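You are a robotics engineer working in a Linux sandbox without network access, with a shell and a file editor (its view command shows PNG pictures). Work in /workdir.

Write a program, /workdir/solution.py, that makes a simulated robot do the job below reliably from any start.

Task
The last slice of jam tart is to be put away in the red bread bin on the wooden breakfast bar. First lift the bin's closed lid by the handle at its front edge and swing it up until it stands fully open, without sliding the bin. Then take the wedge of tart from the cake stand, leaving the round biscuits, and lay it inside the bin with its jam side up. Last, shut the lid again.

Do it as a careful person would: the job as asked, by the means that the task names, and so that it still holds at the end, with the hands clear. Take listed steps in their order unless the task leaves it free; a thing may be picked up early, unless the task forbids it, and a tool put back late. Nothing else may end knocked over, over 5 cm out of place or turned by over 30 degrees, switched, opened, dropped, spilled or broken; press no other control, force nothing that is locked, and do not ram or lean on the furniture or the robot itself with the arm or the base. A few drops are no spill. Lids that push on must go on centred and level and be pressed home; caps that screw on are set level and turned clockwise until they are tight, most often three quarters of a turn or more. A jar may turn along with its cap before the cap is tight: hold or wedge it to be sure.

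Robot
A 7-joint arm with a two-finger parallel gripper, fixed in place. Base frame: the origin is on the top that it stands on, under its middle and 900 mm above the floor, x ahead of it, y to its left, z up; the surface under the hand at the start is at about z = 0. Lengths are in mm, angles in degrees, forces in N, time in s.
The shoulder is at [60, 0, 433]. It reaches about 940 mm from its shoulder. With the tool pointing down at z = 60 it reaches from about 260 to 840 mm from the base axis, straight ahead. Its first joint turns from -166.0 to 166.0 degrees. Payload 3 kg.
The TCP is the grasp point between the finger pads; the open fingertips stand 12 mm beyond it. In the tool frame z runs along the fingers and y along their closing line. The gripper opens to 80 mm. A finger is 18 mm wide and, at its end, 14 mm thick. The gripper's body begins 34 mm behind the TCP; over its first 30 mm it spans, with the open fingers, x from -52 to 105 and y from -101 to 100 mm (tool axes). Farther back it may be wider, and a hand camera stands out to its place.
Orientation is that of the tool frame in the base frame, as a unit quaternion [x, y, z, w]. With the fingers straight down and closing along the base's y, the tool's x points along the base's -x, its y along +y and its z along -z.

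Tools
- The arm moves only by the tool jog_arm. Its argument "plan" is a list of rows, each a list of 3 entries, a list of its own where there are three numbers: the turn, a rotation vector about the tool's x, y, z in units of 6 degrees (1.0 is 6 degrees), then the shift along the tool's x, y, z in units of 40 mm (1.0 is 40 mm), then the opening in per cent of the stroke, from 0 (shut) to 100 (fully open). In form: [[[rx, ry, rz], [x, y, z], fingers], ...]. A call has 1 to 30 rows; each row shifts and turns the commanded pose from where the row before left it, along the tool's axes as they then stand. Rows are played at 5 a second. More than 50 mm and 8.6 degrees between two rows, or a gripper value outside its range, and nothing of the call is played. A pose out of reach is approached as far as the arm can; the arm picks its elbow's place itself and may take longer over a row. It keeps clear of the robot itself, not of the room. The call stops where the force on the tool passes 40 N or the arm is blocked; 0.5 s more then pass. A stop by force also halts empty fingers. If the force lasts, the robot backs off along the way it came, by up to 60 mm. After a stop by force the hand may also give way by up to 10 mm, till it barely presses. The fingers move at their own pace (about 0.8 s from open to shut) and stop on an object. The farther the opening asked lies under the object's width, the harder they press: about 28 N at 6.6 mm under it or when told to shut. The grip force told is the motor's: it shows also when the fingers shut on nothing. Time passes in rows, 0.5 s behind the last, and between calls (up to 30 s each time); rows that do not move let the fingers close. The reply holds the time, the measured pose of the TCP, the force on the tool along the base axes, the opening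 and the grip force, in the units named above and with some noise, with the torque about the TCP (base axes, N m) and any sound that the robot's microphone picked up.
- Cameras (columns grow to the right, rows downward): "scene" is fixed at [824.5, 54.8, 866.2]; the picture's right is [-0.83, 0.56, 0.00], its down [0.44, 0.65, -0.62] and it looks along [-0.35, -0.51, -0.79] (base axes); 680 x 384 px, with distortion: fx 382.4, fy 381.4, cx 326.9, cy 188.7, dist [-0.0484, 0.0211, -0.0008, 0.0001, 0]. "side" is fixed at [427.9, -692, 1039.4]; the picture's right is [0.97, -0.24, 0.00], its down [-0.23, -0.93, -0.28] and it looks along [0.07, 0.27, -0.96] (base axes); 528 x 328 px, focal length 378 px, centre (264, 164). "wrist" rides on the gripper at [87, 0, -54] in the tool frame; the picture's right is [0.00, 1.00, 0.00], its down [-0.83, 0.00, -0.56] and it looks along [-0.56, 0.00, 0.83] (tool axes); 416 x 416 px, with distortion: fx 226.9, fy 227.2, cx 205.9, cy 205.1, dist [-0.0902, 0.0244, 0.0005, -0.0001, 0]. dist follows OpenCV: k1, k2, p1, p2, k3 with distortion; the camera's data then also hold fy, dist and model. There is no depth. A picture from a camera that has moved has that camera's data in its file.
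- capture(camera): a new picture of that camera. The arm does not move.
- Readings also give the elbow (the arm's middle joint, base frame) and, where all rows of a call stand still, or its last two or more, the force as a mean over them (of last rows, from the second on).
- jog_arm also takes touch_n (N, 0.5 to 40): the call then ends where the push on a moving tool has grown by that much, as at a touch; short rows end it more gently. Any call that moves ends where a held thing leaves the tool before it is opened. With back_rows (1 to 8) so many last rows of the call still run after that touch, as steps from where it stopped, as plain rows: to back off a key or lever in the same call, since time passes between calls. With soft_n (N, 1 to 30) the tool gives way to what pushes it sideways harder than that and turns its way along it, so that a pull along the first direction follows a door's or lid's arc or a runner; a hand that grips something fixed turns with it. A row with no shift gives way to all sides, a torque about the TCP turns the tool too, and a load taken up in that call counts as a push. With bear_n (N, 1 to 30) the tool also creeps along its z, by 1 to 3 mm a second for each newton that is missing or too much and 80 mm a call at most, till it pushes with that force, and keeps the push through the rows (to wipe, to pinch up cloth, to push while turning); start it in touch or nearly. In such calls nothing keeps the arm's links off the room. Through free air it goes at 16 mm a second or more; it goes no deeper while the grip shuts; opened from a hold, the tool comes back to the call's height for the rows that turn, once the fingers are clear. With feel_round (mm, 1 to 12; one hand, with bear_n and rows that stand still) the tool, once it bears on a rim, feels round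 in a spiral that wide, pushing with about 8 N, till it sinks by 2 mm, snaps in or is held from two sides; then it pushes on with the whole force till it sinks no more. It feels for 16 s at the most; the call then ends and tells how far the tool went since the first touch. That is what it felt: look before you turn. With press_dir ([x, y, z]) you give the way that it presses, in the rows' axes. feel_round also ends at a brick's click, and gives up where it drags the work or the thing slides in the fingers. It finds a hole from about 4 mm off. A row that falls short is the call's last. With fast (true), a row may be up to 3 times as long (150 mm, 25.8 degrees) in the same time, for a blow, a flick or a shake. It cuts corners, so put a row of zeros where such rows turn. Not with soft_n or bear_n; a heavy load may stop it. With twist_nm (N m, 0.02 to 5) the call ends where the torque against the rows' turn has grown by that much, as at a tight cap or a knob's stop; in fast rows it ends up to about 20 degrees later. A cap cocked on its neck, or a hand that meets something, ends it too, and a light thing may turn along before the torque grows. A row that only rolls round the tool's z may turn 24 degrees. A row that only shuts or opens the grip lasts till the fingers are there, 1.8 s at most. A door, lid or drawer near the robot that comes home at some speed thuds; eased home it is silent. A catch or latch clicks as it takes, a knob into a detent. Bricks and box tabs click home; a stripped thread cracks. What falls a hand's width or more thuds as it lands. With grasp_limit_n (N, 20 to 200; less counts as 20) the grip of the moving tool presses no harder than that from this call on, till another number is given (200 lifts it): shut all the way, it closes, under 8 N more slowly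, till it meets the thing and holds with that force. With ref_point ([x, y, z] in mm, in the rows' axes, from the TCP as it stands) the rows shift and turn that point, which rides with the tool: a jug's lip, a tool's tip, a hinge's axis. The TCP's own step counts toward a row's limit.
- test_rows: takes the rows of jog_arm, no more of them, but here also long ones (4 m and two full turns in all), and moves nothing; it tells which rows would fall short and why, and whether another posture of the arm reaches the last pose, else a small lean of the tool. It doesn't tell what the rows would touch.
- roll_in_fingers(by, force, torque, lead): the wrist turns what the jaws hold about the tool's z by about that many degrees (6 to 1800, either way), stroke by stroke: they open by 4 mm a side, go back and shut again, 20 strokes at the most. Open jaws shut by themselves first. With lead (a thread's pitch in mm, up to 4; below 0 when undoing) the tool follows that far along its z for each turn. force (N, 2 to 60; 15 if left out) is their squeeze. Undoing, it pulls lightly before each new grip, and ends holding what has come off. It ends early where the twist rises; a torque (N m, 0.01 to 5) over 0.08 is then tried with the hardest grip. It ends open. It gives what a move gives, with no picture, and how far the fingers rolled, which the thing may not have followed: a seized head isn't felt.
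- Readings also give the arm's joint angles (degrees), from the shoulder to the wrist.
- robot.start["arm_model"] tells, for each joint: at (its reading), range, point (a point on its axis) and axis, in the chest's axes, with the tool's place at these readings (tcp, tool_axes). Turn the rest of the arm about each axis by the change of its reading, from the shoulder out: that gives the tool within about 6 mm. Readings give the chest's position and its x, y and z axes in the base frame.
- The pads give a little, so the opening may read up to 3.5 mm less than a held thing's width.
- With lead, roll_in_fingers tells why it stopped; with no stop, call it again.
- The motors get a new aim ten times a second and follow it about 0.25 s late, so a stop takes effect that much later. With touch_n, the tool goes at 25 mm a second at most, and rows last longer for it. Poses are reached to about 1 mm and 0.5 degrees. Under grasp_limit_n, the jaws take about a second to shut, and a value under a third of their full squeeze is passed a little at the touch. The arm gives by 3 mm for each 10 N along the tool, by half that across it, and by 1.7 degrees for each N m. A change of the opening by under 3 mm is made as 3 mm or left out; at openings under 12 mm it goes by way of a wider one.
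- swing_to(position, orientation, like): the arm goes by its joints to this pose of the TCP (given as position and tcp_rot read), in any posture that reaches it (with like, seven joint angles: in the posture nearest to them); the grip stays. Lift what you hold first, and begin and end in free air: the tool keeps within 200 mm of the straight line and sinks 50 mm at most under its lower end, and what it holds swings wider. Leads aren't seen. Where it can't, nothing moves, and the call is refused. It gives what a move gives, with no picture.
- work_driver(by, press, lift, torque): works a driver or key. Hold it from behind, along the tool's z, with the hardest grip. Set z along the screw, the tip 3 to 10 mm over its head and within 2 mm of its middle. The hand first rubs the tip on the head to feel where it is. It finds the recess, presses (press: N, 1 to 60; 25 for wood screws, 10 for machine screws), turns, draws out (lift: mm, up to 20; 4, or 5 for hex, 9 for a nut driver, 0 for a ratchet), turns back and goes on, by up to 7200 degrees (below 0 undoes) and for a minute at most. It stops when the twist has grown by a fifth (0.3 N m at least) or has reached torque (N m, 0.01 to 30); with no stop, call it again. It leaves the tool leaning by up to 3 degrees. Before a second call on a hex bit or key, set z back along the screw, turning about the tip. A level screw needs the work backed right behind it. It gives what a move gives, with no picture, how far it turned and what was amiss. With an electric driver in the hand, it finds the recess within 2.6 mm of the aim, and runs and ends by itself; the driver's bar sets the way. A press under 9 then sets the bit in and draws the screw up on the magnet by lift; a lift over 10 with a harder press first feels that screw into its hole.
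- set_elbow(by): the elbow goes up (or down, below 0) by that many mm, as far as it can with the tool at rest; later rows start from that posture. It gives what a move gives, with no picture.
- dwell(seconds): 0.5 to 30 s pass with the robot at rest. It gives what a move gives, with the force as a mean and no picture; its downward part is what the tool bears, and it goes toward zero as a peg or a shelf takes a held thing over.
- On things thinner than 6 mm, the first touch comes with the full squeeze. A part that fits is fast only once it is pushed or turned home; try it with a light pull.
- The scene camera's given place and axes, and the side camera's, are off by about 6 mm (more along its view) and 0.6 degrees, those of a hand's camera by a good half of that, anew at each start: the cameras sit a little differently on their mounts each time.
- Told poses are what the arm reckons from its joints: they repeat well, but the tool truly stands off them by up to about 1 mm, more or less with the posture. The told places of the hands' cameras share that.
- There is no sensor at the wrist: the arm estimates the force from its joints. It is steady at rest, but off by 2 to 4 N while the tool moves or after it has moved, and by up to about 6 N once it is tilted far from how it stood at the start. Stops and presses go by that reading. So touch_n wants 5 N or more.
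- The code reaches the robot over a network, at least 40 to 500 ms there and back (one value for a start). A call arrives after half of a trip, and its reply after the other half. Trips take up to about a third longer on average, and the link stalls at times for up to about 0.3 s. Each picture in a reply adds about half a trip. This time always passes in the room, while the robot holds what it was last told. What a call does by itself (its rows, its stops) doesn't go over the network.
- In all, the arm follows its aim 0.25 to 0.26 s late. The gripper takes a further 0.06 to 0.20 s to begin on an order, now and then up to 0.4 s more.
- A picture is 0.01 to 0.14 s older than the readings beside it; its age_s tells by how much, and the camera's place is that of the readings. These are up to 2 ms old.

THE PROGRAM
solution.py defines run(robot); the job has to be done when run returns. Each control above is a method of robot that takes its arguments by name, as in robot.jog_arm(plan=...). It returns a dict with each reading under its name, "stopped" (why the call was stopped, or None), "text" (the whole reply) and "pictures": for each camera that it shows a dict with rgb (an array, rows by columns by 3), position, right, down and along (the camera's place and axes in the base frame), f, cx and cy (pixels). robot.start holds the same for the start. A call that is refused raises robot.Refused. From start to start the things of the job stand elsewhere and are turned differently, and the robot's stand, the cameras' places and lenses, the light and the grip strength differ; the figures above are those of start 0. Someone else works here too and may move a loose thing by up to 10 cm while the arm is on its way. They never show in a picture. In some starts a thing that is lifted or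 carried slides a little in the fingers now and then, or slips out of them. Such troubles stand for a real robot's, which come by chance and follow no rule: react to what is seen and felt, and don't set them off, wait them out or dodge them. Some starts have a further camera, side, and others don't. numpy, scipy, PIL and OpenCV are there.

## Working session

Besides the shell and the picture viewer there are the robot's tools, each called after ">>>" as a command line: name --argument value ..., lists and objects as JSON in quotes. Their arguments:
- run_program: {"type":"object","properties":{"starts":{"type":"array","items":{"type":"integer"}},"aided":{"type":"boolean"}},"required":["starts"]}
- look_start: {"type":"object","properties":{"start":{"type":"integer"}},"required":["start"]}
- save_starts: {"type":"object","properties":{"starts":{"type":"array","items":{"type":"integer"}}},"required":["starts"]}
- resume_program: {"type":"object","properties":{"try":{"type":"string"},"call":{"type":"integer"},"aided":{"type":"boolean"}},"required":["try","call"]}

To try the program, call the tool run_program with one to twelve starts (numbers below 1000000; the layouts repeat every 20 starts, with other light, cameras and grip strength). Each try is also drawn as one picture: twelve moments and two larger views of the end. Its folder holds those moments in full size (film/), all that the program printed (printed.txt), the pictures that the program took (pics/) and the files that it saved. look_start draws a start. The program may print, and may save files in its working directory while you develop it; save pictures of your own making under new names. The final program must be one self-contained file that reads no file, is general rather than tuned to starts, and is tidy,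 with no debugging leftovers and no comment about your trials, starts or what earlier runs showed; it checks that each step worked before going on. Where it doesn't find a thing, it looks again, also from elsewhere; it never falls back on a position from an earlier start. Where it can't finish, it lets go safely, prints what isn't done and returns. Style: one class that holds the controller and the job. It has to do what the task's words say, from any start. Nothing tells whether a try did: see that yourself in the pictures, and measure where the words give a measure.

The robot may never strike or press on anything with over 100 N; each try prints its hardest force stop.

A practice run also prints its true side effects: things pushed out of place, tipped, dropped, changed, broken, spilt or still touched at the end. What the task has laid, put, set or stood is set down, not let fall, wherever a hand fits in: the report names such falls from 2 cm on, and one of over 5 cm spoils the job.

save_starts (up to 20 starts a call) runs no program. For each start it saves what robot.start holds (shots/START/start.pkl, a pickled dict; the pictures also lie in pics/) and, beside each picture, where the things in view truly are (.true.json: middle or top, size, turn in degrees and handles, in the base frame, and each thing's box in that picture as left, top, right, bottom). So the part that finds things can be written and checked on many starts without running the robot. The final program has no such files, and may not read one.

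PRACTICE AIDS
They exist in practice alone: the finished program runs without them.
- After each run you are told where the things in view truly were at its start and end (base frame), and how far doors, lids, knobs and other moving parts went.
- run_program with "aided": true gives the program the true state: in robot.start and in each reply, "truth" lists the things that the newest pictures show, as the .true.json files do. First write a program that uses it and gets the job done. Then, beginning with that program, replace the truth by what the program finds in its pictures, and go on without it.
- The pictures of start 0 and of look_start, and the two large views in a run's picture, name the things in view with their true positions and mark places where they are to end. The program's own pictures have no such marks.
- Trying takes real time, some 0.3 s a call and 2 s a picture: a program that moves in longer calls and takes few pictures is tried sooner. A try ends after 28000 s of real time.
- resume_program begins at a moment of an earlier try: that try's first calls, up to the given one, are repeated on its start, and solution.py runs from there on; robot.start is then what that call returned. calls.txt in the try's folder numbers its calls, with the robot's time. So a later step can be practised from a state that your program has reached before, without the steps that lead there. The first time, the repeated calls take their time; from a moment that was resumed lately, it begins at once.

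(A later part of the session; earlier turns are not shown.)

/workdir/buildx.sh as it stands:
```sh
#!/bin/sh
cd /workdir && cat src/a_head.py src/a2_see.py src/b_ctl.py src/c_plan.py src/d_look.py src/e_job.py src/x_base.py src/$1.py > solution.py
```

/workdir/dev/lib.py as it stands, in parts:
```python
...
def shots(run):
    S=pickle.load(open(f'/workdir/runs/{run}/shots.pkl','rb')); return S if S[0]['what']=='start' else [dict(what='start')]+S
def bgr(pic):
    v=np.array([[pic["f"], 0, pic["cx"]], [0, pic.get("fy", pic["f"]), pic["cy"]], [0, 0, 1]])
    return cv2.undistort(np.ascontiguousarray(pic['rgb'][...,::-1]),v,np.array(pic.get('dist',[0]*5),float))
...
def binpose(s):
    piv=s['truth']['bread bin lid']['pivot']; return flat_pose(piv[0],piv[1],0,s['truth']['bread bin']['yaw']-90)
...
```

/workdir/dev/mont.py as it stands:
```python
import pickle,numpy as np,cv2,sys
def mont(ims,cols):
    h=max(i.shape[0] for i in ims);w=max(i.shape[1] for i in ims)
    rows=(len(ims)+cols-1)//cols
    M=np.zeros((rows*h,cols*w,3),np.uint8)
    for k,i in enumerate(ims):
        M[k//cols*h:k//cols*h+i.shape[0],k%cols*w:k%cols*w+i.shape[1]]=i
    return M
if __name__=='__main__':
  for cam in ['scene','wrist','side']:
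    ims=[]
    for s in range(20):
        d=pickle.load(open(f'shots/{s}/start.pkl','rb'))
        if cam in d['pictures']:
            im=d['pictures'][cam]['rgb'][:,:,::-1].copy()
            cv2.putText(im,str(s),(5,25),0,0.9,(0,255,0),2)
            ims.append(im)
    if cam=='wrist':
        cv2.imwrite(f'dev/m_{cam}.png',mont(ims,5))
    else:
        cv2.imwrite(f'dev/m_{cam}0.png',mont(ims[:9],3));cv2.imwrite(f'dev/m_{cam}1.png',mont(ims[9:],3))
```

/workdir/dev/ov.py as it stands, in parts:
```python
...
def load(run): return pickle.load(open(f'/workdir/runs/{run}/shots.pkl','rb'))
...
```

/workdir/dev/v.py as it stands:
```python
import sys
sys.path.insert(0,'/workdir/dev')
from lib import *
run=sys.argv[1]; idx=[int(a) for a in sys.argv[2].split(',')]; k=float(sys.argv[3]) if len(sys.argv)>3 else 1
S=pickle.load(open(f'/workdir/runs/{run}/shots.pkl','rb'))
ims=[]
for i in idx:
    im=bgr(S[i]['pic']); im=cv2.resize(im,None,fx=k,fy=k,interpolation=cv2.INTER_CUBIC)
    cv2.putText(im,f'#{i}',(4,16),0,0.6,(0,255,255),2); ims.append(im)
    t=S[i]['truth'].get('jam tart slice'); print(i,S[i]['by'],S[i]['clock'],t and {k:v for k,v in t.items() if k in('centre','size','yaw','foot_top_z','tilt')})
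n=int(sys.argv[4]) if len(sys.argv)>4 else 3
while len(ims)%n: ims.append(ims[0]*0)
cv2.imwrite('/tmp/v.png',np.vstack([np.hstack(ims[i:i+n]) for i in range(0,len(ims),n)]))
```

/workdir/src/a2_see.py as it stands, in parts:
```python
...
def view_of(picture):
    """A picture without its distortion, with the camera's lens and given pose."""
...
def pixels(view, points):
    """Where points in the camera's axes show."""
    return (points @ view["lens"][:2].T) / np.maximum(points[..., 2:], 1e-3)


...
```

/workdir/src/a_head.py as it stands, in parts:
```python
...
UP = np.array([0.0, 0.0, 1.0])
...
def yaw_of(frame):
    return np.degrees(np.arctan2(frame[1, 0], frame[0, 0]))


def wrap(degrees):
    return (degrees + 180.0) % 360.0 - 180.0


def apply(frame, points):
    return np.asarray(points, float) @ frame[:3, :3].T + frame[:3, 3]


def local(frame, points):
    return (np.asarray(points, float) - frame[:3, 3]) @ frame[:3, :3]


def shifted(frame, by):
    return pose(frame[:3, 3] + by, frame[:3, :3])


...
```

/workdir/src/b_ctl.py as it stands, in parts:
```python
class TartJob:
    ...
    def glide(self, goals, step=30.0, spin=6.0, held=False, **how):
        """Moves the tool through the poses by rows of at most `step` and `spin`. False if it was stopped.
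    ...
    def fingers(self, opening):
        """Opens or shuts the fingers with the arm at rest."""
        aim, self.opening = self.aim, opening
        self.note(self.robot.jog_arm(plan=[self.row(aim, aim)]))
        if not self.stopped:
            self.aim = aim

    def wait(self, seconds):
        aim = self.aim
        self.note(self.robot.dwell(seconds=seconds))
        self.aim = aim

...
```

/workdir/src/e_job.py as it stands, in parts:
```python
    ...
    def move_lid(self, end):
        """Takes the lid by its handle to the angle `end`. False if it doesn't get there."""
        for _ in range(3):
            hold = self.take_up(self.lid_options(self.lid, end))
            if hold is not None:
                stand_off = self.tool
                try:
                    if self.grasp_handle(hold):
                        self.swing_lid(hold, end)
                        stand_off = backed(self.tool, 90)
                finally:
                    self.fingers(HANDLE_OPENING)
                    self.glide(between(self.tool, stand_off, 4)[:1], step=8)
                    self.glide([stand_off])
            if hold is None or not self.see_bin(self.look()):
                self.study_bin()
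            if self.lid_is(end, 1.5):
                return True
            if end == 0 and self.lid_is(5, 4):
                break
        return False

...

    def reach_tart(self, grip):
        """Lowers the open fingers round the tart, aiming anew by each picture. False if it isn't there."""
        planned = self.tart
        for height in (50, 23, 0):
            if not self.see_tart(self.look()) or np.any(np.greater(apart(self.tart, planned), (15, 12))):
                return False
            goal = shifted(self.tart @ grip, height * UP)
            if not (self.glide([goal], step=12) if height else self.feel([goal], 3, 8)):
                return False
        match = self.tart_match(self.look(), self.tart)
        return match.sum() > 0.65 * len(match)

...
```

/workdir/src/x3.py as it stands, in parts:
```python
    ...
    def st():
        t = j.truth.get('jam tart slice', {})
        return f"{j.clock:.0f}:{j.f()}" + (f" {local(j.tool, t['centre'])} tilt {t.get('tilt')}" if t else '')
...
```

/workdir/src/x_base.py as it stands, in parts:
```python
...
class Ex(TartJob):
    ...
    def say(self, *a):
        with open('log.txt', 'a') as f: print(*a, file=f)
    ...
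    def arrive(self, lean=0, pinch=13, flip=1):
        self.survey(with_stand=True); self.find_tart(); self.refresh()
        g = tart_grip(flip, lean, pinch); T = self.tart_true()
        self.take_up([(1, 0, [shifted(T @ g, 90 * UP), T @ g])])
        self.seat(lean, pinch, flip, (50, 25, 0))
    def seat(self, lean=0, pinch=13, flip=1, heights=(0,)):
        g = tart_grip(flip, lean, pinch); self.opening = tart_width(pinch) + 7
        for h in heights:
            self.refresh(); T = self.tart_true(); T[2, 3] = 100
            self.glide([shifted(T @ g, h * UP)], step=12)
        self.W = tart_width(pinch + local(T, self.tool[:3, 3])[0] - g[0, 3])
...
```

```bash
cd /workdir; cat dev/lib.py | head -40; ls shots | head -30; ls shots/7; python3 - <<'E'
import sys; sys.path.insert(0,'dev')
import json,glob,numpy as np,pickle
S=pickle.load(open('runs/020_start7/shots.pkl','rb'))
for i in (15,16,17,18,19): print(i,S[i]['by'],S[i]['truth'].get('jam tart slice'))
print(S[15]['bin'])
E
```

```text
import sys,pickle,glob,time
sys.path.insert(0,'/workdir/dev')
from mont import mont
from scipy import ndimage
from scipy.spatial import ConvexHull
FAINT_EDGE=0.02
exec(open('/workdir/src/a_head.py').read())
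exec(open('/workdir/src/a2_see.py').read())
np.set_printoptions(precision=2,suppress=True,linewidth=200)
def shots(run):
    S=pickle.load(open(f'/workdir/runs/{run}/shots.pkl','rb')); return S if S[0]['what']=='start' else [dict(what='start')]+S
def bgr(pic):
    v=np.array([[pic["f"], 0, pic["cx"]], [0, pic.get("fy", pic["f"]), pic["cy"]], [0, 0, 1]])
    return cv2.undistort(np.ascontiguousarray(pic['rgb'][...,::-1]),v,np.array(pic.get('dist',[0]*5),float))
def tartpose(s):
    t=s['truth']['jam tart slice']; return flat_pose(*t['centre'][:2],t['foot_top_z'][0],t['yaw'])
def binpose(s):
    piv=s['truth']['bread bin lid']['pivot']; return flat_pose(piv[0],piv[1],0,s['truth']['bread bin']['yaw']-90)
def dots(im,spots,k=1,col=(0,255,0),r=1):
    for p in spots:
        if np.all(np.abs(p)<5000): cv2.circle(im,tuple(int(round(v*16)) for v in (p+0.5)*k-0.5),16*r,col,-1,cv2.LINE_AA,4)
    return im
RUNS=['015_start11']+[f'016_start{i}' for i in (2,6,8,12,16,18)]

def calib(S,idx,spread=(6,6,6,.4,.4,.4)):
    v0=view_of(S[0]['pics']['wrist']) if 'pics' in S[0] else None
    E=np.linalg.inv(S[0]['tool'])@v0['eye'] if v0 else pickle.load(open('/workdir/dev/mounts.pkl','rb'))[0]
    V=[dict(v0,gap=S[0]['gap'])] if v0 else []
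    V+=[dict(view_of(S[i]['pic']),gap=S[i]['gap']) for i in idx]; sc=0; seen=np.linalg.inv(E)
    for v in V:
        P,D=pad_edges(v['gap']); _,n=across(v,seen,P,D); soft=cv2.GaussianBlur(v['light'],(0,0),1.5); q=pixels(v,apply(seen,P)-MOUNT_SHIFTS[:,None])
        sc=sc+(sample(soft,q+3*n)-sample(soft,q-3*n)).mean(1)
    C=pose(MOUNT_SHIFTS[sc.argmax()])
    val,share=fit_edges(V,'light',lambda v,s:pad_edges(v['gap']),lambda x,v:np.linalg.inv(E@C@nudge(x)),np.array(spread),(4,2,2))
    return E,C@nudge(val),share
def wview(s,E,mount):
    v=view_of(s['pic']); v['gap']=s['gap']; v['pic']=s['pic']; v['tool']=v['eye']@np.linalg.inv(E); v['eye']=v['eye']@mount
    mask_hand(v,np.linalg.inv(E@mount),s['gap']); return v
SK=flat_pose(0,1.55,0,-1.9)
def err(F,T): d=np.linalg.inv(T)@F; return np.array([*d[:3,3],yaw_of(d)])
0
1
10
11
12
13
14
15
16
17
18
19
2
3
4
5
6
7
8
9
pics
start.pkl
15 see_held {'name': 'jam tart slice', 'centre': [638.0, 315.0, 128.0], 'size': [108.0, 57.0, 17.0], 'yaw': -34.0, 'tilt': 0, 'foot_top_z': [119.0, 137.0]}
16 find_tart {'name': 'jam tart slice', 'centre': [453.0, 435.0, 29.0], 'size': [108.0, 57.0, 17.0], 'yaw': -74.0, 'tilt': 180, 'foot_top_z': [20.0, 37.0]}
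17 find_tart {'name': 'jam tart slice', 'centre': [453.0, 435.0, 29.0], 'size': [108.0, 57.0, 17.0], 'yaw': -74.0, 'tilt': 180, 'foot_top_z': [20.0, 37.0]}
18 find_tart {'name': 'jam tart slice', 'centre': [453.0, 435.0, 29.0], 'size': [108.0, 57.0, 17.0], 'yaw': -74.0, 'tilt': 180, 'foot_top_z': [20.0, 37.0]}
19 find_tart {'name': 'jam tart slice', 'centre': [453.0, 435.0, 29.0], 'size': [108.0, 57.0, 17.0], 'yaw': -74.0, 'tilt': 180, 'foot_top_z': [20.0, 37.0]}
[[-7.17347988e-01  6.96715052e-01  0.00000000e+00  4.42991730e+02]
 [-6.96715052e-01 -7.17347988e-01  0.00000000e+00  7.52860791e+02]
 [ 0.00000000e+00  0.00000000e+00  1.00000000e+00  0.00000000e+00]
 [ 0.00000000e+00  0.00000000e+00  0.00000000e+00  1.00000000e+00]]
```

View /workdir/runs/020_start7/film.png

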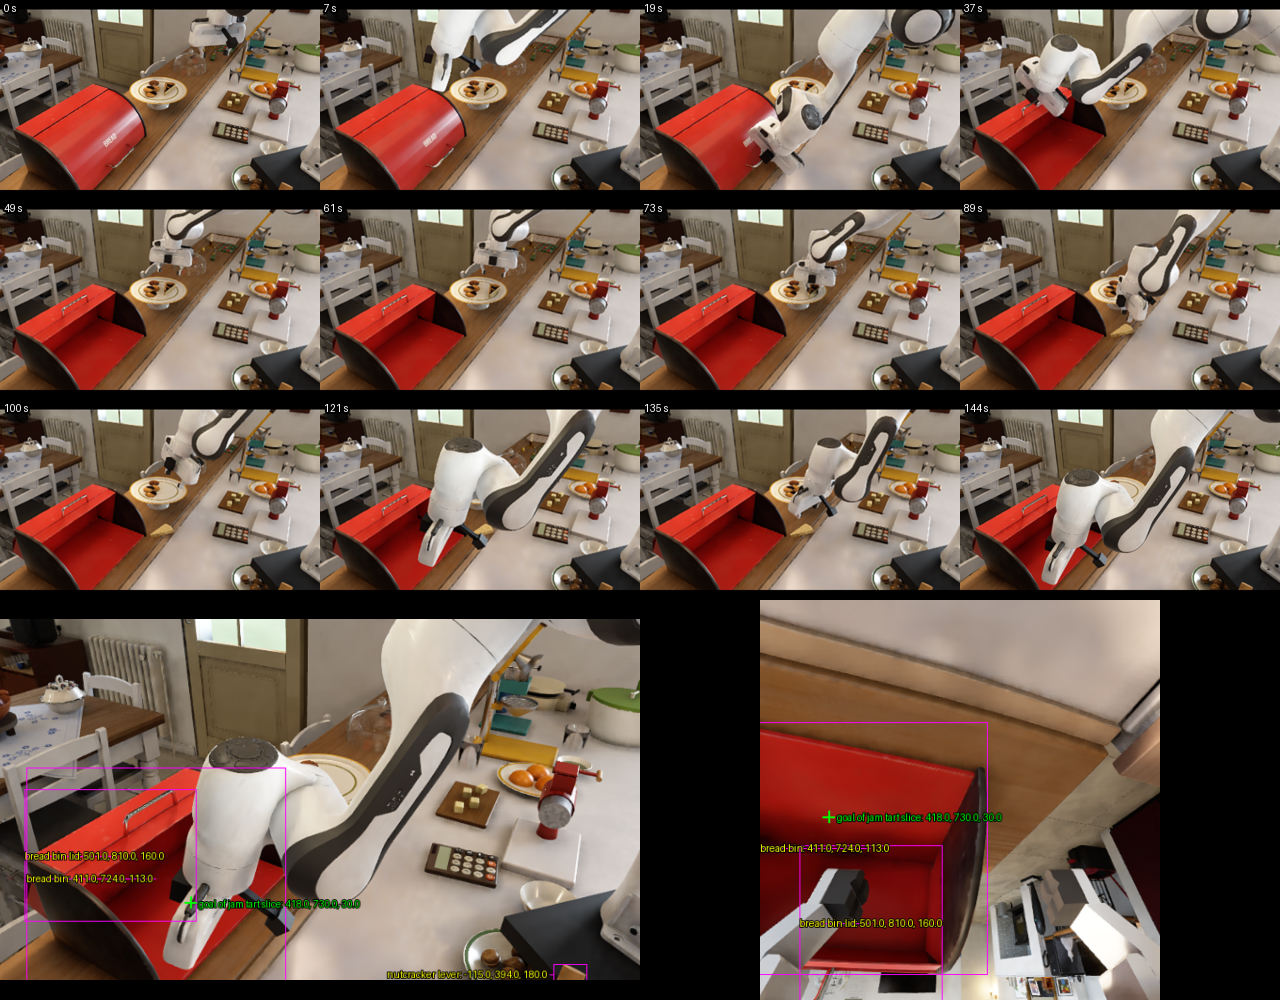

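```bash
cd /workdir; python3 - <<'E'
import sys; sys.path.insert(0,'dev')
from lib import *
import json
np.set_printoptions(precision=0,suppress=True)
for k in range(20):
    T={}
    for f in glob.glob(f'shots/{k}/pics/*.true.json'):
        d=json.load(open(f)); d=d if isinstance(d,list) else d.get('things',d)
        for t in d: T.setdefault(t['name'],t)
    if 'bread bin lid' not in T or 'bread bin' not in T: print(k,'no bin',list(T)[:5]); continue
    B=binpose(dict(truth=T))
    near=[(n,local(B,t['centre'])[:2].round()) for n,t in T.items() if 'centre' in t and not n.startswith(('bread','jam','cake')) and 'biscuit' not in n and ' key' not in n and local(B,t['centre'])[0]<480 and abs(local(B,t['centre'])[1])<520]
    ta=T.get('jam tart slice'); st=T.get('cake stand')
    print(k,'robot',local(B,(0,0,0))[:2],'stand',st and local(B,st['centre'])[:2],'tart',ta and local(B,ta['centre'])[:2],ta and round(wrap(ta['yaw']-yaw_of(B))),*[f'{n[:10]}{p}' for n,p in near])
E
```

```text
0 robot [885.  33.] stand None tart [211. 390.] 95
1 robot [837.  35.] stand None tart [122. 523.] 101
2 robot [ 849. -127.] stand None tart [163. 422.] 92
3 robot [824.  46.] stand None tart [180. 457.] 91
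4 robot [843. 127.] stand None tart [133. 461.] 102
5 robot [811. 242.] stand None tart [106. 527.] 102 calculator[446. 490.]
6 robot [ 365. -240.] stand None tart [138. 459.] 102
7 robot [842. 235.] stand None tart [134. 460.] 102 calculator[474. 414.]
8 robot [794. 129.] stand None tart [ 96. 467.] -86
9 robot [805. 170.] stand None tart [ 96. 430.] 100 calculator[435. 395.]
10 robot [845. 257.] stand None tart [136. 460.] 102
11 robot [ 460. -127.] stand None tart [159. 437.] 107
12 robot [910. 252.] stand None tart [131. 461.] 102
13 robot [ 413. -270.] stand None tart [126. 419.] 107
14 robot [821.  83.] stand None tart [ 80. 402.] 109 hard chees[355. 421.]
15 robot [819. 178.] stand None tart [126. 441.] 100
16 robot [ 447. -328.] stand None tart [145. 413.] 104
17 robot [877. 104.] stand None tart [137. 460.] 102
18 robot [ 351. -232.] stand None tart [171. 480.] 98
19 robot [ 364. -342.] stand None tart [155. 387.] 102
```

```bash
cd /workdir; python3 dev/v.py 020_start7 16,17,18,19 1.15 2; cat src/a2_see.py
```

```text
16 find_tart 97.4 {'centre': [453.0, 435.0, 29.0], 'size': [108.0, 57.0, 17.0], 'yaw': -74.0, 'tilt': 180, 'foot_top_z': [20.0, 37.0]}
17 find_tart 103.3 {'centre': [453.0, 435.0, 29.0], 'size': [108.0, 57.0, 17.0], 'yaw': -74.0, 'tilt': 180, 'foot_top_z': [20.0, 37.0]}
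18 find_tart 110.2 {'centre': [453.0, 435.0, 29.0], 'size': [108.0, 57.0, 17.0], 'yaw': -74.0, 'tilt': 180, 'foot_top_z': [20.0, 37.0]}
19 find_tart 113.0 {'centre': [453.0, 435.0, 29.0], 'size': [108.0, 57.0, 17.0], 'yaw': -74.0, 'tilt': 180, 'foot_top_z': [20.0, 37.0]}


# ---------------------------------------------------------------- pictures

def view_of(picture):
    """A picture without its distortion, with the camera's lens and given pose."""
    lens = np.array([[picture["f"], 0, picture["cx"]], [0, picture.get("fy", picture["f"]), picture["cy"]], [0, 0, 1]])
    rgb = cv2.undistort(np.asarray(picture["rgb"], np.float32), lens, np.array(picture.get("dist", [0] * 5), float))
    axes = Rotation.from_matrix(np.array([picture[name] for name in ("right", "down", "along")]).T).as_matrix()
    red, green, blue = np.moveaxis(cv2.GaussianBlur(rgb, (0, 0), 0.6), -1, 0)
    return dict(lens=lens, eye=pose(picture["position"], axes), clear=np.ones(red.shape, np.uint8),
                light=(red + green + blue) / 765,
                red=(red - 2 * green + blue) / (red + 60),
                pastry=(np.minimum(green, red) - blue) / (green + 40))


def pixels(view, points):
    """Where points in the camera's axes show."""
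    return (points @ view["lens"][:2].T) / np.maximum(points[..., 2:], 1e-3)


def rays(view, spots):
    return np.concatenate([spots, np.ones_like(spots[..., :1])], axis=-1) @ np.linalg.inv(view["lens"]).T


def sample(image, spots):
    """The image's values at the spots; 0 outside it."""
    return ndimage.map_coordinates(image, [spots[..., 1], spots[..., 0]], order=1)


def nudge(six):
    """A pose from a shift and a rotation vector in degrees."""
    return pose(six[:3], Rotation.from_rotvec(six[3:], degrees=True).as_matrix())


def along_edges(edges, spacing):
    """Points along straight edges, short of their ends, and the edges' directions there."""
    starts, ends = edges[:, 0], edges[:, 1]
    lengths = np.linalg.norm(ends - starts, axis=1)
    counts = np.ceil(lengths / spacing).astype(int)
    which = np.repeat(np.arange(len(starts)), counts)
    shares = (np.concatenate([np.arange(count) for count in counts]) + 0.5) / counts[which]
    return starts[which] + shares[:, None] * (ends - starts)[which], ((ends - starts) / lengths[:, None])[which]


def across(view, seen, points, directions):
    """Where edge points of a thing at the pose `seen` show, and the unit steps to the edges' left."""
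    spots = pixels(view, apply(seen, points))
    ahead = pixels(view, apply(seen, points + 0.1 * directions)) - spots
    return spots, ahead[:, ::-1] * (1, -1) / (np.linalg.norm(ahead, axis=1, keepdims=True) + 1e-12)


def find_edges(image, spots, normals, reach):
    """Looks along each normal for the image's steepest rise. Returns how far off and how steep it is."""
    steps = np.arange(-reach - 1, reach + 1.01, 0.5)
    lines = spots[:, None] + steps[:, None] * normals[:, None]
    aside = normals[:, None, ::-1] * (1, -1)
    profile = np.mean([sample(image, lines + shift * aside) for shift in (-1, 0, 1)], axis=0)
    rise = (profile[:, 4:] - profile[:, :-4]) / 2
    peaks = rise[:, 1:-1] * (rise[:, 1:-1] >= np.maximum(rise[:, :-2], rise[:, 2:]))
    best = np.argmax(peaks * (1 - 0.4 * (steps[3:-3] / reach) ** 2), axis=1)
    before, peak, after = np.take_along_axis(rise, best[:, None] + (0, 1, 2), axis=1).T
    refined = np.clip(0.25 * (after - before) / np.maximum(2 * peak - before - after, 1e-6), -0.25, 0.25)
    return steps[3:-3][best] + refined, peaks[np.arange(len(best)), best]


def fit_edges(views, channel, edges, seen, spread, reaches):
    """Fits a thing's edges to the views. `seen(values, view)` is its pose in the camera's axes, and
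    `edges(view, pose)` gives its edge points and directions, with the channel higher on their left.
    The values start from 0 and are expected within `spread`.
    Returns the values and the share of the edge points that were found where they then lie."""
    values, share = np.zeros(len(spread)), 0.0
    for reach in reaches:
        found = []
        for view in views:
            points, directions = edges(view, seen(values, view))
            spots, normals = across(view, seen(values, view), points, directions)
            off, steep = find_edges(view[channel], spots, normals, reach)
            found.append((view, points, normals, spots + off[:, None] * normals, steep))

        def misses(trial):
            return np.concatenate([((pixels(view, apply(seen(trial, view), points)) - spots) * normals).sum(-1)
                                   for view, points, normals, spots, _ in found])

        steep = np.concatenate([entry[-1] for entry in found])
        if len(steep) < 20:
            return values, 0.0
        trust = np.clip(steep / FAINT_EDGE - 0.5, 0, 1)
        slopes = np.stack([misses(values + step) - misses(values) for step in 0.01 * np.diag(spread)], 1) / 0.01
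        for width in np.geomspace(reach, max(reach / 5, 0.6), 5):
            miss = misses(values)
            weighted = slopes.T * trust / (1 + (miss / width) ** 2) ** 2
            values = values - spread * np.linalg.solve(weighted @ slopes + np.eye(len(spread)),
                                                       weighted @ miss + values / spread)
        share = np.mean((np.abs(misses(values)) < 0.6 * reach) & (steep > FAINT_EDGE))
    return values, share


# ---------------------------------------------------------------- models made of convex solids

def solid(points, shade):
    """A convex solid that shows with `shade` (1 or 0) in the channel that its thing is fitted in."""
    points = np.asarray(points, float)
    hull = ConvexHull(points)
    own, other = np.repeat(hull.equations, 3, axis=0), hull.equations[hull.neighbors.ravel()]
    ends = hull.simplices[:, [[1, 2], [0, 2], [0, 1]]].reshape(-1, 2)
    return dict(planes=np.unique(hull.equations.round(6), axis=0), edges=points[ends], own=own, other=other,
                shade=shade)


def prism(profile, axis, low, high, shade):
    return solid([np.insert(np.array(point, float), axis, level) for point in profile for level in (low, high)], shade)


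def cast(model, eye, ways):
    """How many times its way each ray goes till it meets the model, and the shade there (0 if it misses)."""
    nearest, shade = np.full(len(ways), np.inf), np.zeros(len(ways))
    for part in model:
        rate = ways @ part["planes"][:, :3].T
        reach = -(part["planes"] @ np.append(eye, 1)) / np.where(rate == 0, 1e-9, rate)
        enter, leave = np.where(rate < 0, reach, 0).max(axis=1), np.where(rate < 0, np.inf, reach).min(axis=1)
        hit = (enter < leave) & (enter < nearest)
        nearest[hit], shade[hit] = enter[hit], part["shade"]
    return nearest, shade


def shades(model, view, seen, spots):
    return cast(model, local(seen, (0, 0, 0)), rays(view, spots) @ seen[:3, :3])[1]


def outline(model, spacing, view, seen):
    """Points on the model's edges where its shade changes in the view, with the higher shade to their left."""
    eye = local(seen, (0, 0, 0))
    edges = np.vstack([part["edges"][(part["own"] @ np.append(eye, 1) > 0) & (part["other"] @ np.append(eye, 1) <= 0)]
                       for part in model])
    points, directions = along_edges(edges, spacing)
    spots, normals = across(view, seen, points, directions)
    keep = (sample(view["clear"], spots) > 0) & (cast(model, eye, points - eye)[0] > 0.99)
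    points, directions, spots, normals = points[keep], directions[keep], spots[keep], normals[keep]
    near, far = [shades(model, view, seen, spots + gap * normals) - shades(model, view, seen, spots - gap * normals)
                 for gap in (0.1, 1.5)]
    keep = (near != 0) & (near == far)
    return points[keep], (directions * near[:, None])[keep]


def fit_model(views, channel, models, spacing, guess, spread, reaches):
    """The pose near the guess at which the model for each view fits best, and the share of its edges found."""
    model_in = {id(view): model for view, model in zip(views, models)}
    values, share = fit_edges(views, channel, lambda view, seen: outline(model_in[id(view)], spacing, view, seen),
                              lambda values, view: np.linalg.inv(view["eye"]) @ guess @ nudge(values),
                              np.array(spread, float), reaches)
    return guess @ nudge(values), share


def ground_plan(view, channel, centre, half, cell):
    """A channel redrawn from above on the level of `centre`: the map (NaN where unseen) and its cells' places."""
    steps = np.arange(-half, half + cell / 2, cell)
    places = centre + np.stack([*np.meshgrid(steps, steps), np.zeros((len(steps), len(steps)))], axis=-1)
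    spots = pixels(view, local(view["eye"], places))
    return np.where(sample(view["clear"], spots) > 0, sample(view[channel], spots), np.nan), places


def on_level(view, spot, z):
    """The place at height z that shows at a spot."""
    way = view["eye"][:3, :3] @ rays(view, np.asarray(spot, float))
    return view["eye"][:3, 3] + way * (z - view["eye"][2, 3]) / min(way[2], -1e-3)


# ---------------------------------------------------------------- the hand in its own camera

def pad_edges(gap):
    """Points and directions on the borders of both dark pads, in the tool frame."""
    edges = PAD_EDGES + (0, gap / 2, 0)
    return along_edges(np.vstack([edges, edges[:, ::-1] * (1, -1, 1)]), 1.2)


def mask_hand(view, seen, gap):
    """Marks what the hand, at the pose `seen` in the camera's axes, hides in the view."""
    for part, side in itertools.product(FINGER_PARTS, (1, -1)):
        corners = pixels(view, apply(seen, (part + (0, gap / 2, 0)) * (1, side, 1)))
        cv2.fillConvexPoly(view["clear"], cv2.convexHull(corners.round().astype(np.int32)), 0)
    view["clear"][int(pixels(view, apply(seen, PALM_EDGE))[1]):] = 0
    view["clear"] = cv2.erode(view["clear"], np.ones((5, 5)), borderValue=0)


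# ---------------------------------------------------------------- finding the bin

def arc(radius, first, last, count):
    angles = np.radians(np.linspace(first, last, count))
    return list(zip(radius * np.cos(angles), HINGE_Z + radius * np.sin(angles)))


def bin_model(lid):
    """The bin's red sheets and black side walls. The shiny handle only hides what is behind it."""
    back, top = BIN_BACK + 0.6, HINGE_Z + BIN_RADIUS
    wall = arc(BIN_RADIUS, 0, 90, 13) + [(BIN_BACK, top), (BIN_BACK, BAR_Z), (BIN_RADIUS, BAR_Z)]
    sheets = [itertools.product((back, LID_RADIUS - 2), (BAR_Z + 1, HINGE_Z)),
              itertools.product((back, back + 4), (HINGE_Z, top - 2.3)),
              itertools.product((back, 0), (top - 5, top - 2.3)),
              arc(LID_RADIUS, lid - 1.5, 90, 3 + int((90 - lid) / 7)) + arc(LID_RADIUS - 3, lid - 1.5, 90, 2)]
    middle = HANDLE_ANGLE + lid
    handle = arc(LID_RADIUS, middle - 2.5, middle + 2.5, 2) + arc(HANDLE_RADIUS + 7, middle - 2, middle + 2, 2)
    return ([prism(wall, 1, side * BIN_INNER_HALF, side * BIN_HALF, 0) for side in (1, -1)]
            + [prism(sheet, 1, -BIN_INNER_HALF, BIN_INNER_HALF, 1) for sheet in sheets]
            + [prism(handle, 1, -HANDLE_HALF - 3, HANDLE_HALF + 3, np.nan)])


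def upright(frame, z):
    return flat_pose(frame[0, 3], frame[1, 3], z, yaw_of(frame))


def red_patches(view):
    """The red patches of about the bin's size within the arm's reach, each as a mask and a place."""
    for darkest in (0.22, 0.1):
        red = ((view["red"] > 0.25) & (view["light"] > darkest)).astype(np.uint8)
        _, labels, stats, middles = cv2.connectedComponentsWithStats(
            cv2.morphologyEx(red, cv2.MORPH_CLOSE, np.ones((5, 5))))
        for label in 1 + np.argsort(-stats[1:, cv2.CC_STAT_AREA])[:3]:
            middle = on_level(view, middles[label], 140.0)
            size = np.sqrt(stats[label, cv2.CC_STAT_AREA]) * local(view["eye"], middle)[2] / view["lens"][0, 0]
            if 150 < size < 500 and np.hypot(*middle[:2]) < 1200:
                yield (labels == label).astype(np.float32), middle


def spot_bin(view, lid):
    """Looks anywhere in a view for the bin, with its front to the robot. Returns (share of edges found, pose)."""
    model, best = bin_model(lid), (0.0, None)
    for mask, middle in red_patches(view):
        patch = dict(view, red=cv2.GaussianBlur(mask, (0, 0), 1.5))
        for yaw in np.degrees(np.arctan2(-middle[1], -middle[0])) + np.arange(-60, 61, 20):
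            guess = flat_pose(*middle[:2], 0, yaw) @ pose((-60, 0, 0))
            guess, _ = fit_model([patch], "red", [model], 20, guess, (80, 80, 0.1, 0.01, 0.01, 20), (40, 30, 20, 10))
            guess, share = fit_model([view], "red", [model], 12, guess, (20, 20, 4, 0.3, 0.3, 5), (6, 4, 2))
            if share > best[0] and local(guess, (0, 0, 0))[0] > BIN_RADIUS:
                best = (share, upright(guess, 0))
        if best[0] > 0.9:
            break
    return best


def lid_angle(view, frame, expected):
    """The lid's angle, from where its handle and lettering break the red; None if they don't show."""
    angles = np.arange(-3, LID_OPEN + 3.1, 0.5)

    def dip(radius, angle, clear_of, along):
        turns = np.radians(angles[:, None] + angle + clear_of * np.array([-1, -0.4, -0.2, 0, 0.2, 0.4, 1]))[..., None]
        points = np.broadcast_arrays(radius * np.cos(turns), along, HINGE_Z + radius * np.sin(turns))
        spots = pixels(view, local(view["eye"], apply(frame, np.stack(points, axis=-1))))
        red, clear = sample(view["red"], spots), sample(view["clear"], spots).min(axis=1)
        return np.clip(((np.minimum(red[:, 0], red[:, -1]) - red[:, 1:-1].mean(axis=1)) * clear).mean(axis=1), 0, None)

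    def mark(radius, angle, clear_of, half):
        beside = np.outer((1, -1), np.linspace(half + 20, half + 45, 10)).ravel()
        return dip(radius, angle, clear_of, np.linspace(-half, half, 40)) - dip(radius, angle, clear_of, beside)

    score = (mark(HANDLE_RADIUS, HANDLE_ANGLE, 3.0, 42)
             + mark(LID_RADIUS, LETTERS_ANGLE, 6.0, 29) * (angles + LETTERS_ANGLE < 85))
    score[np.abs(angles - expected) < 5] *= 1.5
    return float(np.clip(angles[score.argmax()], 0, LID_OPEN)) if score.max() > 0.12 else None


# ---------------------------------------------------------------- finding the stand and the tart

def spot_stand(view, centre, half):
    """Looks around `centre` for the white plate with a green and a gold ring.
    Returns (share of the rings found, its middle)."""
    cell = 3.0
    colour, places = ground_plan(view, "pastry", np.array([*centre[:2], STAND_Z]), half + STAND_RADIUS, cell)
    margin, score = int(STAND_RADIUS / cell), 0.0
    size = len(colour) - 2 * margin
    for angle in np.radians(np.arange(0, 360, 10)):
        offsets = np.outer([GREEN_RING - 9, GREEN_RING, GREEN_RING + 9, GOLD_RING - 12, GOLD_RING],
                           (np.sin(angle), np.cos(angle)))
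        inner, green, outer, brim, gold = [colour[row:row + size, column:column + size]
                                           for row, column in margin + np.round(offsets / cell).astype(int)]
        rings = np.minimum((green - np.maximum(inner, outer)) / 0.05, (gold - np.maximum(brim, outer)) / 0.1)
        score = score + np.clip(np.nan_to_num(rings), 0, 1) / 36
    row, column = np.unravel_index(score.argmax(), score.shape)
    return score[row, column], places[margin + row, margin + column]


def tart_model():
    """The slice's pastry (base, lattice and crust) and its jam."""
    def rod(a, b, profile):
        side = np.cross(np.append(np.subtract(b, a), 0), UP)
        return solid([np.append(end, z) + sign * width / 2 * side / np.linalg.norm(side)
                      for end in (a, b) for width, z in profile for sign in (1, -1)], 1)

    base = [(x, y, z) for inset, z in ((0, 0), (0, 13.6), (2.3, 15.3))
            for x, y in ((inset - 52.6, 2.7 - inset / 2), (44.5 - inset, 29 - inset), (53.1 - inset, 3.2),
                         (44.5 - inset, inset - 29), (inset - 52.6, inset / 2 - 2.7))]
    strip, crust = ((7.4, TART_TOP), (8.1, 16.1), (4.6, 20.3)), ((8, 10), (13.9, 15.7), (6.9, 21.5))
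    return [solid(base, 1), prism([(-50.6, 1), (36.1, 20.9), (36.1, -21.1)], 2, 15.3, TART_TOP, 0),
            rod((-34.9, 4.9), (39.1, 19.5), strip), rod((-4.9, -9.5), (10.8, 13.1), strip),
            rod((44.7, -23.7), (49.2, 4.6), crust), rod((49.2, 3), (41.4, 25.5), crust)]


TART_MODEL = tart_model()


def tart_guesses(view, z, half):
    """The likeliest poses of a tart that lies jam up at about height z in the view."""
    cell = 2.0
    centre = on_level(view, view["lens"][:2, 2], z + TART_TOP)
    colour, places = ground_plan(view, "pastry", centre, half, cell)
    if not np.isfinite(colour).any():
        return []
    colour = np.nan_to_num(colour, nan=np.nanmedian(colour)).astype(np.float32)
    steps = np.arange(-68, 68.1, cell)
    grid = np.stack([*np.meshgrid(steps, steps), np.full((len(steps), len(steps)), TART_TOP)], axis=-1)
    reach, pastry = [image.reshape(grid.shape[:2])
                     for image in cast(TART_MODEL, 1e4 * UP, grid.reshape(-1, 3) - 1e4 * UP)]
    body = np.isfinite(reach)
    jam, margin = body & (pastry == 0), ndimage.binary_dilation(body, iterations=3) & ~body
    pattern = (pastry / pastry.sum() - 0.7 * jam / jam.sum() - 0.3 * margin / margin.sum()).astype(np.float32)
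    yaws = np.arange(0, 360, 7.5)
    scores = np.stack([cv2.filter2D(colour, -1, ndimage.rotate(pattern, -yaw, reshape=False, order=1)) for yaw in yaws])
    peaks = np.argwhere(scores == ndimage.maximum_filter(scores, (5, 9, 9), mode=("wrap", "nearest", "nearest")))
    peaks = peaks[np.argsort(-scores[tuple(peaks.T)])[:4]]
    return [flat_pose(*places[row, column, :2], z, yaws[k]) for k, row, column in peaks]


def fit_tart(view, guess, spread):
    """The tart's pose near a guess, and the share of its edges that were found."""
    closeness = max(1.0, 0.7 * view["lens"][0, 0] / apart(view["eye"], guess)[0])
    return fit_model([view], "pastry", [TART_MODEL], 2.5, guess, spread, closeness * np.array([8, 5, 3, 2]))


def tart_colours(view, frame, step):
    """The colours, every `step` pixels, where a tart at that pose would show its pastry and its jam."""
    spots = step * np.argwhere(view["clear"][::step, ::step])[:, ::-1].astype(float)
    ways = rays(view, spots) @ view["eye"][:3, :3].T @ frame[:3, :3]
    reach, shade = cast(TART_MODEL, local(frame, view["eye"][:3, 3]), ways)
    colour = sample(view["pastry"], spots)
    return colour[shade == 1], colour[np.isfinite(reach) & (shade == 0)]
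```

View /tmp/v.png

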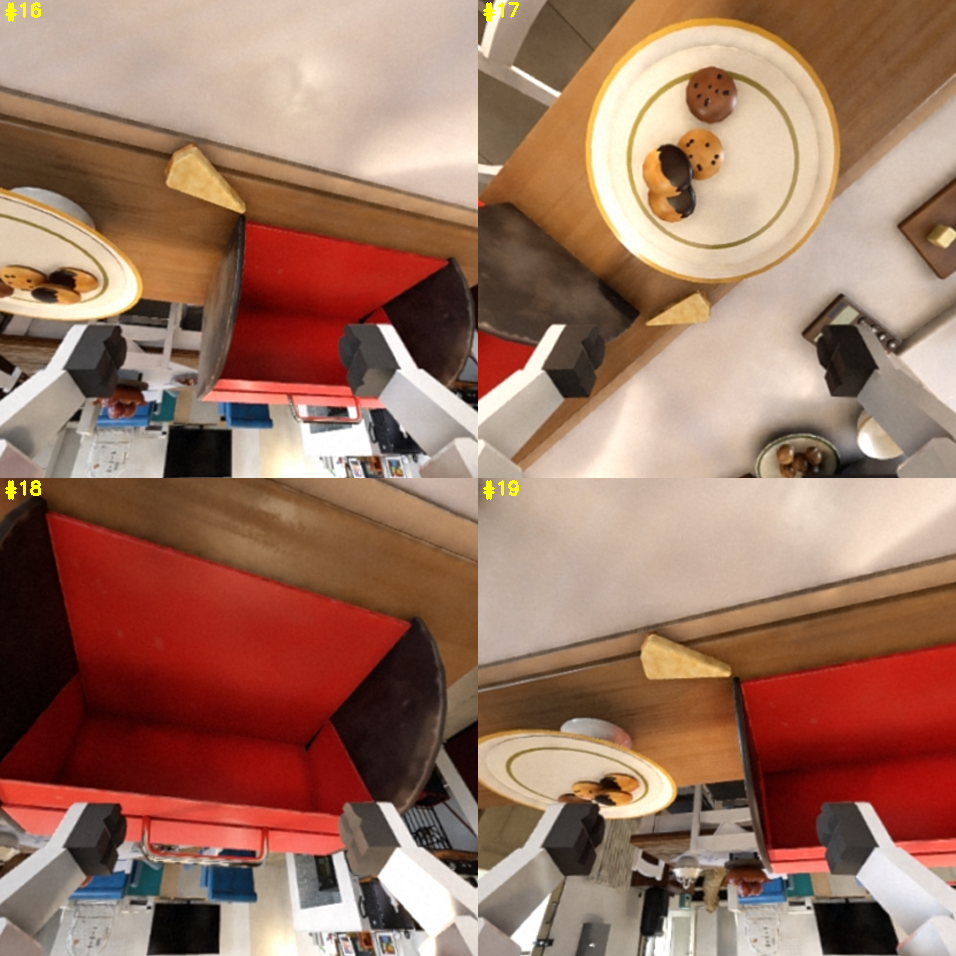

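```bash
cd /workdir; cat > dev/edge.py <<'E'
import sys; sys.path.insert(0,'dev')
from lib import *
np.set_printoptions(precision=0,suppress=True)
out=[]
for d in sorted(glob.glob('runs/019_*')+glob.glob('runs/020_*')):
    S=pickle.load(open(d+'/shots.pkl','rb'))
    s=[s for s in S if s['by']=='study_bin'][0]; B=S[-1]['bin']
    st=[x for x in S if x['by']=='reach_tart'][0]['stand']
    print(d[5:],'stand',local(B,st)[:2],end='; ')
    v=view_of(s['pic']); eye=v['eye']@s['mount']; im=bgr(s['pic'])
    X,Y=np.meshgrid(np.arange(150,400,1.0),np.arange(-120,120,2.0))
    P=apply(B,np.stack([X,Y,0*X+20],-1)); q=pixels(v,local(eye,P)).astype(np.float32)
    o=cv2.remap(im,q[...,0],q[...,1],cv2.INTER_LINEAR)
    for x in (200,250,300,350): o[:6,x-150]=(0,255,0)
    cv2.putText(o,d[5:]+' %d'%local(B,eye[:3,3])[0],(60,110),0,0.45,(255,0,0),1); out.append(o)
while len(out)%4: out.append(out[0]*0)
cv2.imwrite('/tmp/v.png',np.vstack([np.hstack(out[i:i+4]) for i in range(0,len(out),4)]))
E
python3 dev/edge.py
```

```text
019_start0 stand [169. 375.]; 019_start1 stand [ 84. 505.]; 019_start10 stand [ 92. 447.]; 019_start2 stand [119. 409.]; 019_start3 stand [132. 448.]; 019_start4 stand [ 90. 443.]; 019_start5 stand [ 64. 512.]; 019_start7 stand [ 91. 441.]; 019_start9 stand [ 53. 413.]; 020_start11 stand [116. 416.]; 020_start18 stand [127. 464.]; 020_start2 stand [120. 409.]; 020_start3 stand [131. 450.]; 020_start6 stand [ 94. 441.]; 020_start7 stand [ 91. 441.]; 
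```

View /tmp/v.png

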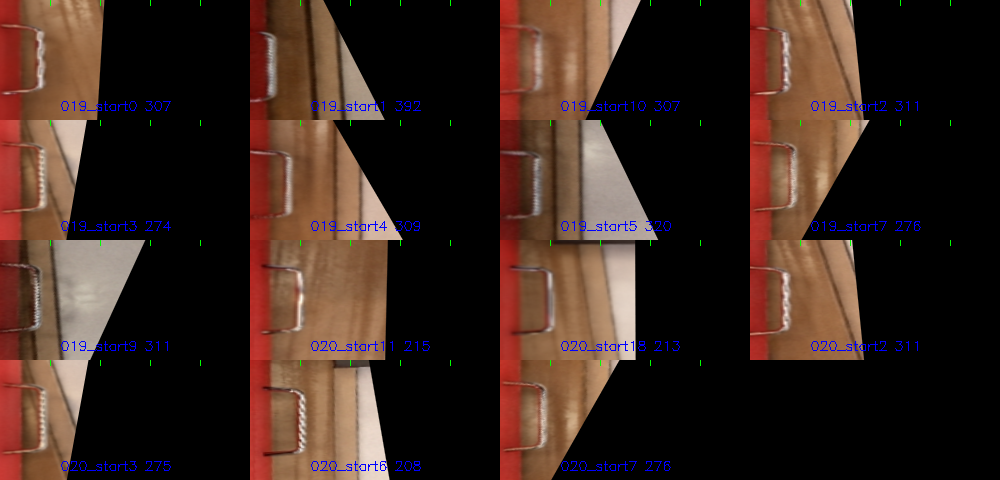

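```bash
cd /workdir; cat > src/x4.py <<'E'
def run(robot):
    j = Ex(robot); j.arrive()
    for k in range(24):
        s = (1.2, 2.0, 2.8)[k // 8]; way = ('direct', 'step')[k % 2]
        j.seat(); out = []
        if way == 'step':
            j.fingers(j.W - s + 3.2); out.append(j.f() + ' >')
        j.fingers(j.W - s); out.append(j.f())
        for i in range(4):
            j.fingers(j.opening); out.append(j.f())
        j.say(s, way[0], round(j.opening, 1), *out)
        j.fingers(j.W + 7); j.wait(1)
    j.glide([shifted(j.tool, 40 * UP)])
E
./buildx.sh x4
```

```text
(no output)
```

>>> run_program --starts '[26,46]' --aided true

```text
start 26: the program ran to its end; ended at 220 s after 244 calls; force stops 0; side effects: none; picture: runs/027_start26/film.png
truly, at the start (base frame, mm): bread bin lid middle [275.0, -216.0, 136.0], turned to -0.0 degrees (shut 0.0, open 78.0); jam tart slice middle [288.0, -676.0, 109.0], turned -73.0 degrees; bread bin middle [342.0, -210.0, 113.0], turned -85.0 degrees; dipped biscuit middle [334.0, -593.0, 106.0], turned -105.0 degrees; dipped biscuit middle [360.0, -612.0, 117.0], turned -105.0 degrees; chocolate chip biscuit middle [351.0, -651.0, 106.0], turned -105.0 degrees
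truly, at the end (base frame, mm): bread bin lid middle [275.0, -216.0, 136.0], turned to -0.0 degrees (shut 0.0, open 78.0); jam tart slice middle [287.0, -676.0, 109.0], turned -70.0 degrees; bread bin middle [342.0, -210.0, 113.0], turned -85.0 degrees; chocolate chip biscuit middle [352.0, -651.0, 106.0], turned -105.0 degrees; cake stand middle [331.0, -655.0, 63.0], turned -85.0 degrees; dipped biscuit middle [334.0, -593.0, 106.0], turned -105.0 degrees; cocoa biscuit middle [389.0, -700.0, 106.0], turned -105.0 degrees; dipped biscuit middle [374.0, -604.0, 112.0], turned -105.0 degrees; hard cheese piece middle [23.0, -806.0, 25.0], turned -73.0 degrees; hard cheese piece middle [30.0, -892.0, 25.0], turned -75.0 degrees; hard cheese piece middle [-4.0, -851.0, 25.0], turned -73.0 degrees; olive wood board middle [13.0, -872.0, 7.0], turned -85.0 degrees; calculator middle [-59.0, -602.0, 7.0], turned -77.0 degrees; hard cheese piece middle [3.0, -937.0, 25.0], turned -107.0 degrees; glass dome middle [403.0, -1101.0, 91.0], turned -85.0 degrees
truly, parts that move: bread bin lid turns from 0 (shut) to 78 (open) degrees: -0 at the start, -0 to -0 on the way, -0 at the end

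start 46: the program ran to its end; ended at 250 s after 245 calls; force stops 0; side effects: none; picture: runs/027_start46/film.png
truly, at the start (base frame, mm): bread bin lid middle [275.0, -216.0, 136.0], turned to -0.0 degrees (shut 0.0, open 78.0); jam tart slice middle [288.0, -676.0, 109.0], turned -73.0 degrees; bread bin top [351.0, -210.0, 30.0], turned -85.0 degrees; bread bin middle [342.0, -210.0, 113.0], turned -85.0 degrees; dipped biscuit middle [334.0, -593.0, 106.0], turned -105.0 degrees; dipped biscuit middle [360.0, -612.0, 117.0], turned -105.0 degrees; chocolate chip biscuit middle [351.0, -651.0, 106.0], turned -105.0 degrees; cake stand middle [331.0, -655.0, 63.0], turned -85.0 degrees; cocoa biscuit middle [389.0, -700.0, 106.0], turned -105.0 degrees
truly, at the end (base frame, mm): bread bin lid middle [275.0, -216.0, 136.0], turned to -0.0 degrees (shut 0.0, open 78.0); jam tart slice middle [285.0, -679.0, 109.0], turned -76.0 degrees; bread bin top [351.0, -210.0, 30.0], turned -85.0 degrees; bread bin middle [342.0, -210.0, 113.0], turned -85.0 degrees; chocolate chip biscuit middle [352.0, -651.0, 106.0], turned -105.0 degrees; cake stand middle [331.0, -655.0, 63.0], turned -85.0 degrees; dipped biscuit middle [334.0, -593.0, 106.0], turned -105.0 degrees; cocoa biscuit middle [389.0, -700.0, 106.0], turned -105.0 degrees; dipped biscuit middle [374.0, -604.0, 112.0], turned -104.0 degrees; hard cheese piece middle [23.0, -806.0, 25.0], turned -73.0 degrees; calculator divide key middle [-38.0, -634.0, 16.0], slid to -0.0 (shut 0.0, open 3.0); hard cheese piece middle [30.0, -892.0, 25.0], turned -75.0 degrees; hard cheese piece middle [-4.0, -851.0, 25.0], turned -73.0 degrees; olive wood board middle [13.0, -872.0, 7.0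], turned -85.0 degrees; calculator key 9 middle [-43.0, -611.0, 16.0], slid to -0.0 (shut 0.0, open 3.0); calculator key 8 middle [-48.0, -587.0, 16.0], slid to -0.0 (shut 0.0, open 3.0)
truly, parts that move: bread bin lid turns from 0 (shut) to 78 (open) degrees: -0 at the start, -0 to -0 on the way, -0 at the end; calculator divide key slides from 0 (shut) to 3 (open) mm: -0 at the start, -0 to -0 on the way, -0 at the end; calculator key 9 slides from 0 (shut) to 3 (open) mm: -0 at the start, -0 to -0 on the way, -0 at the end; calculator key 8 slides from 0 (shut) to 3 (open) mm: -0 at the start, -0 to -0 on the way, -0 at the end
```

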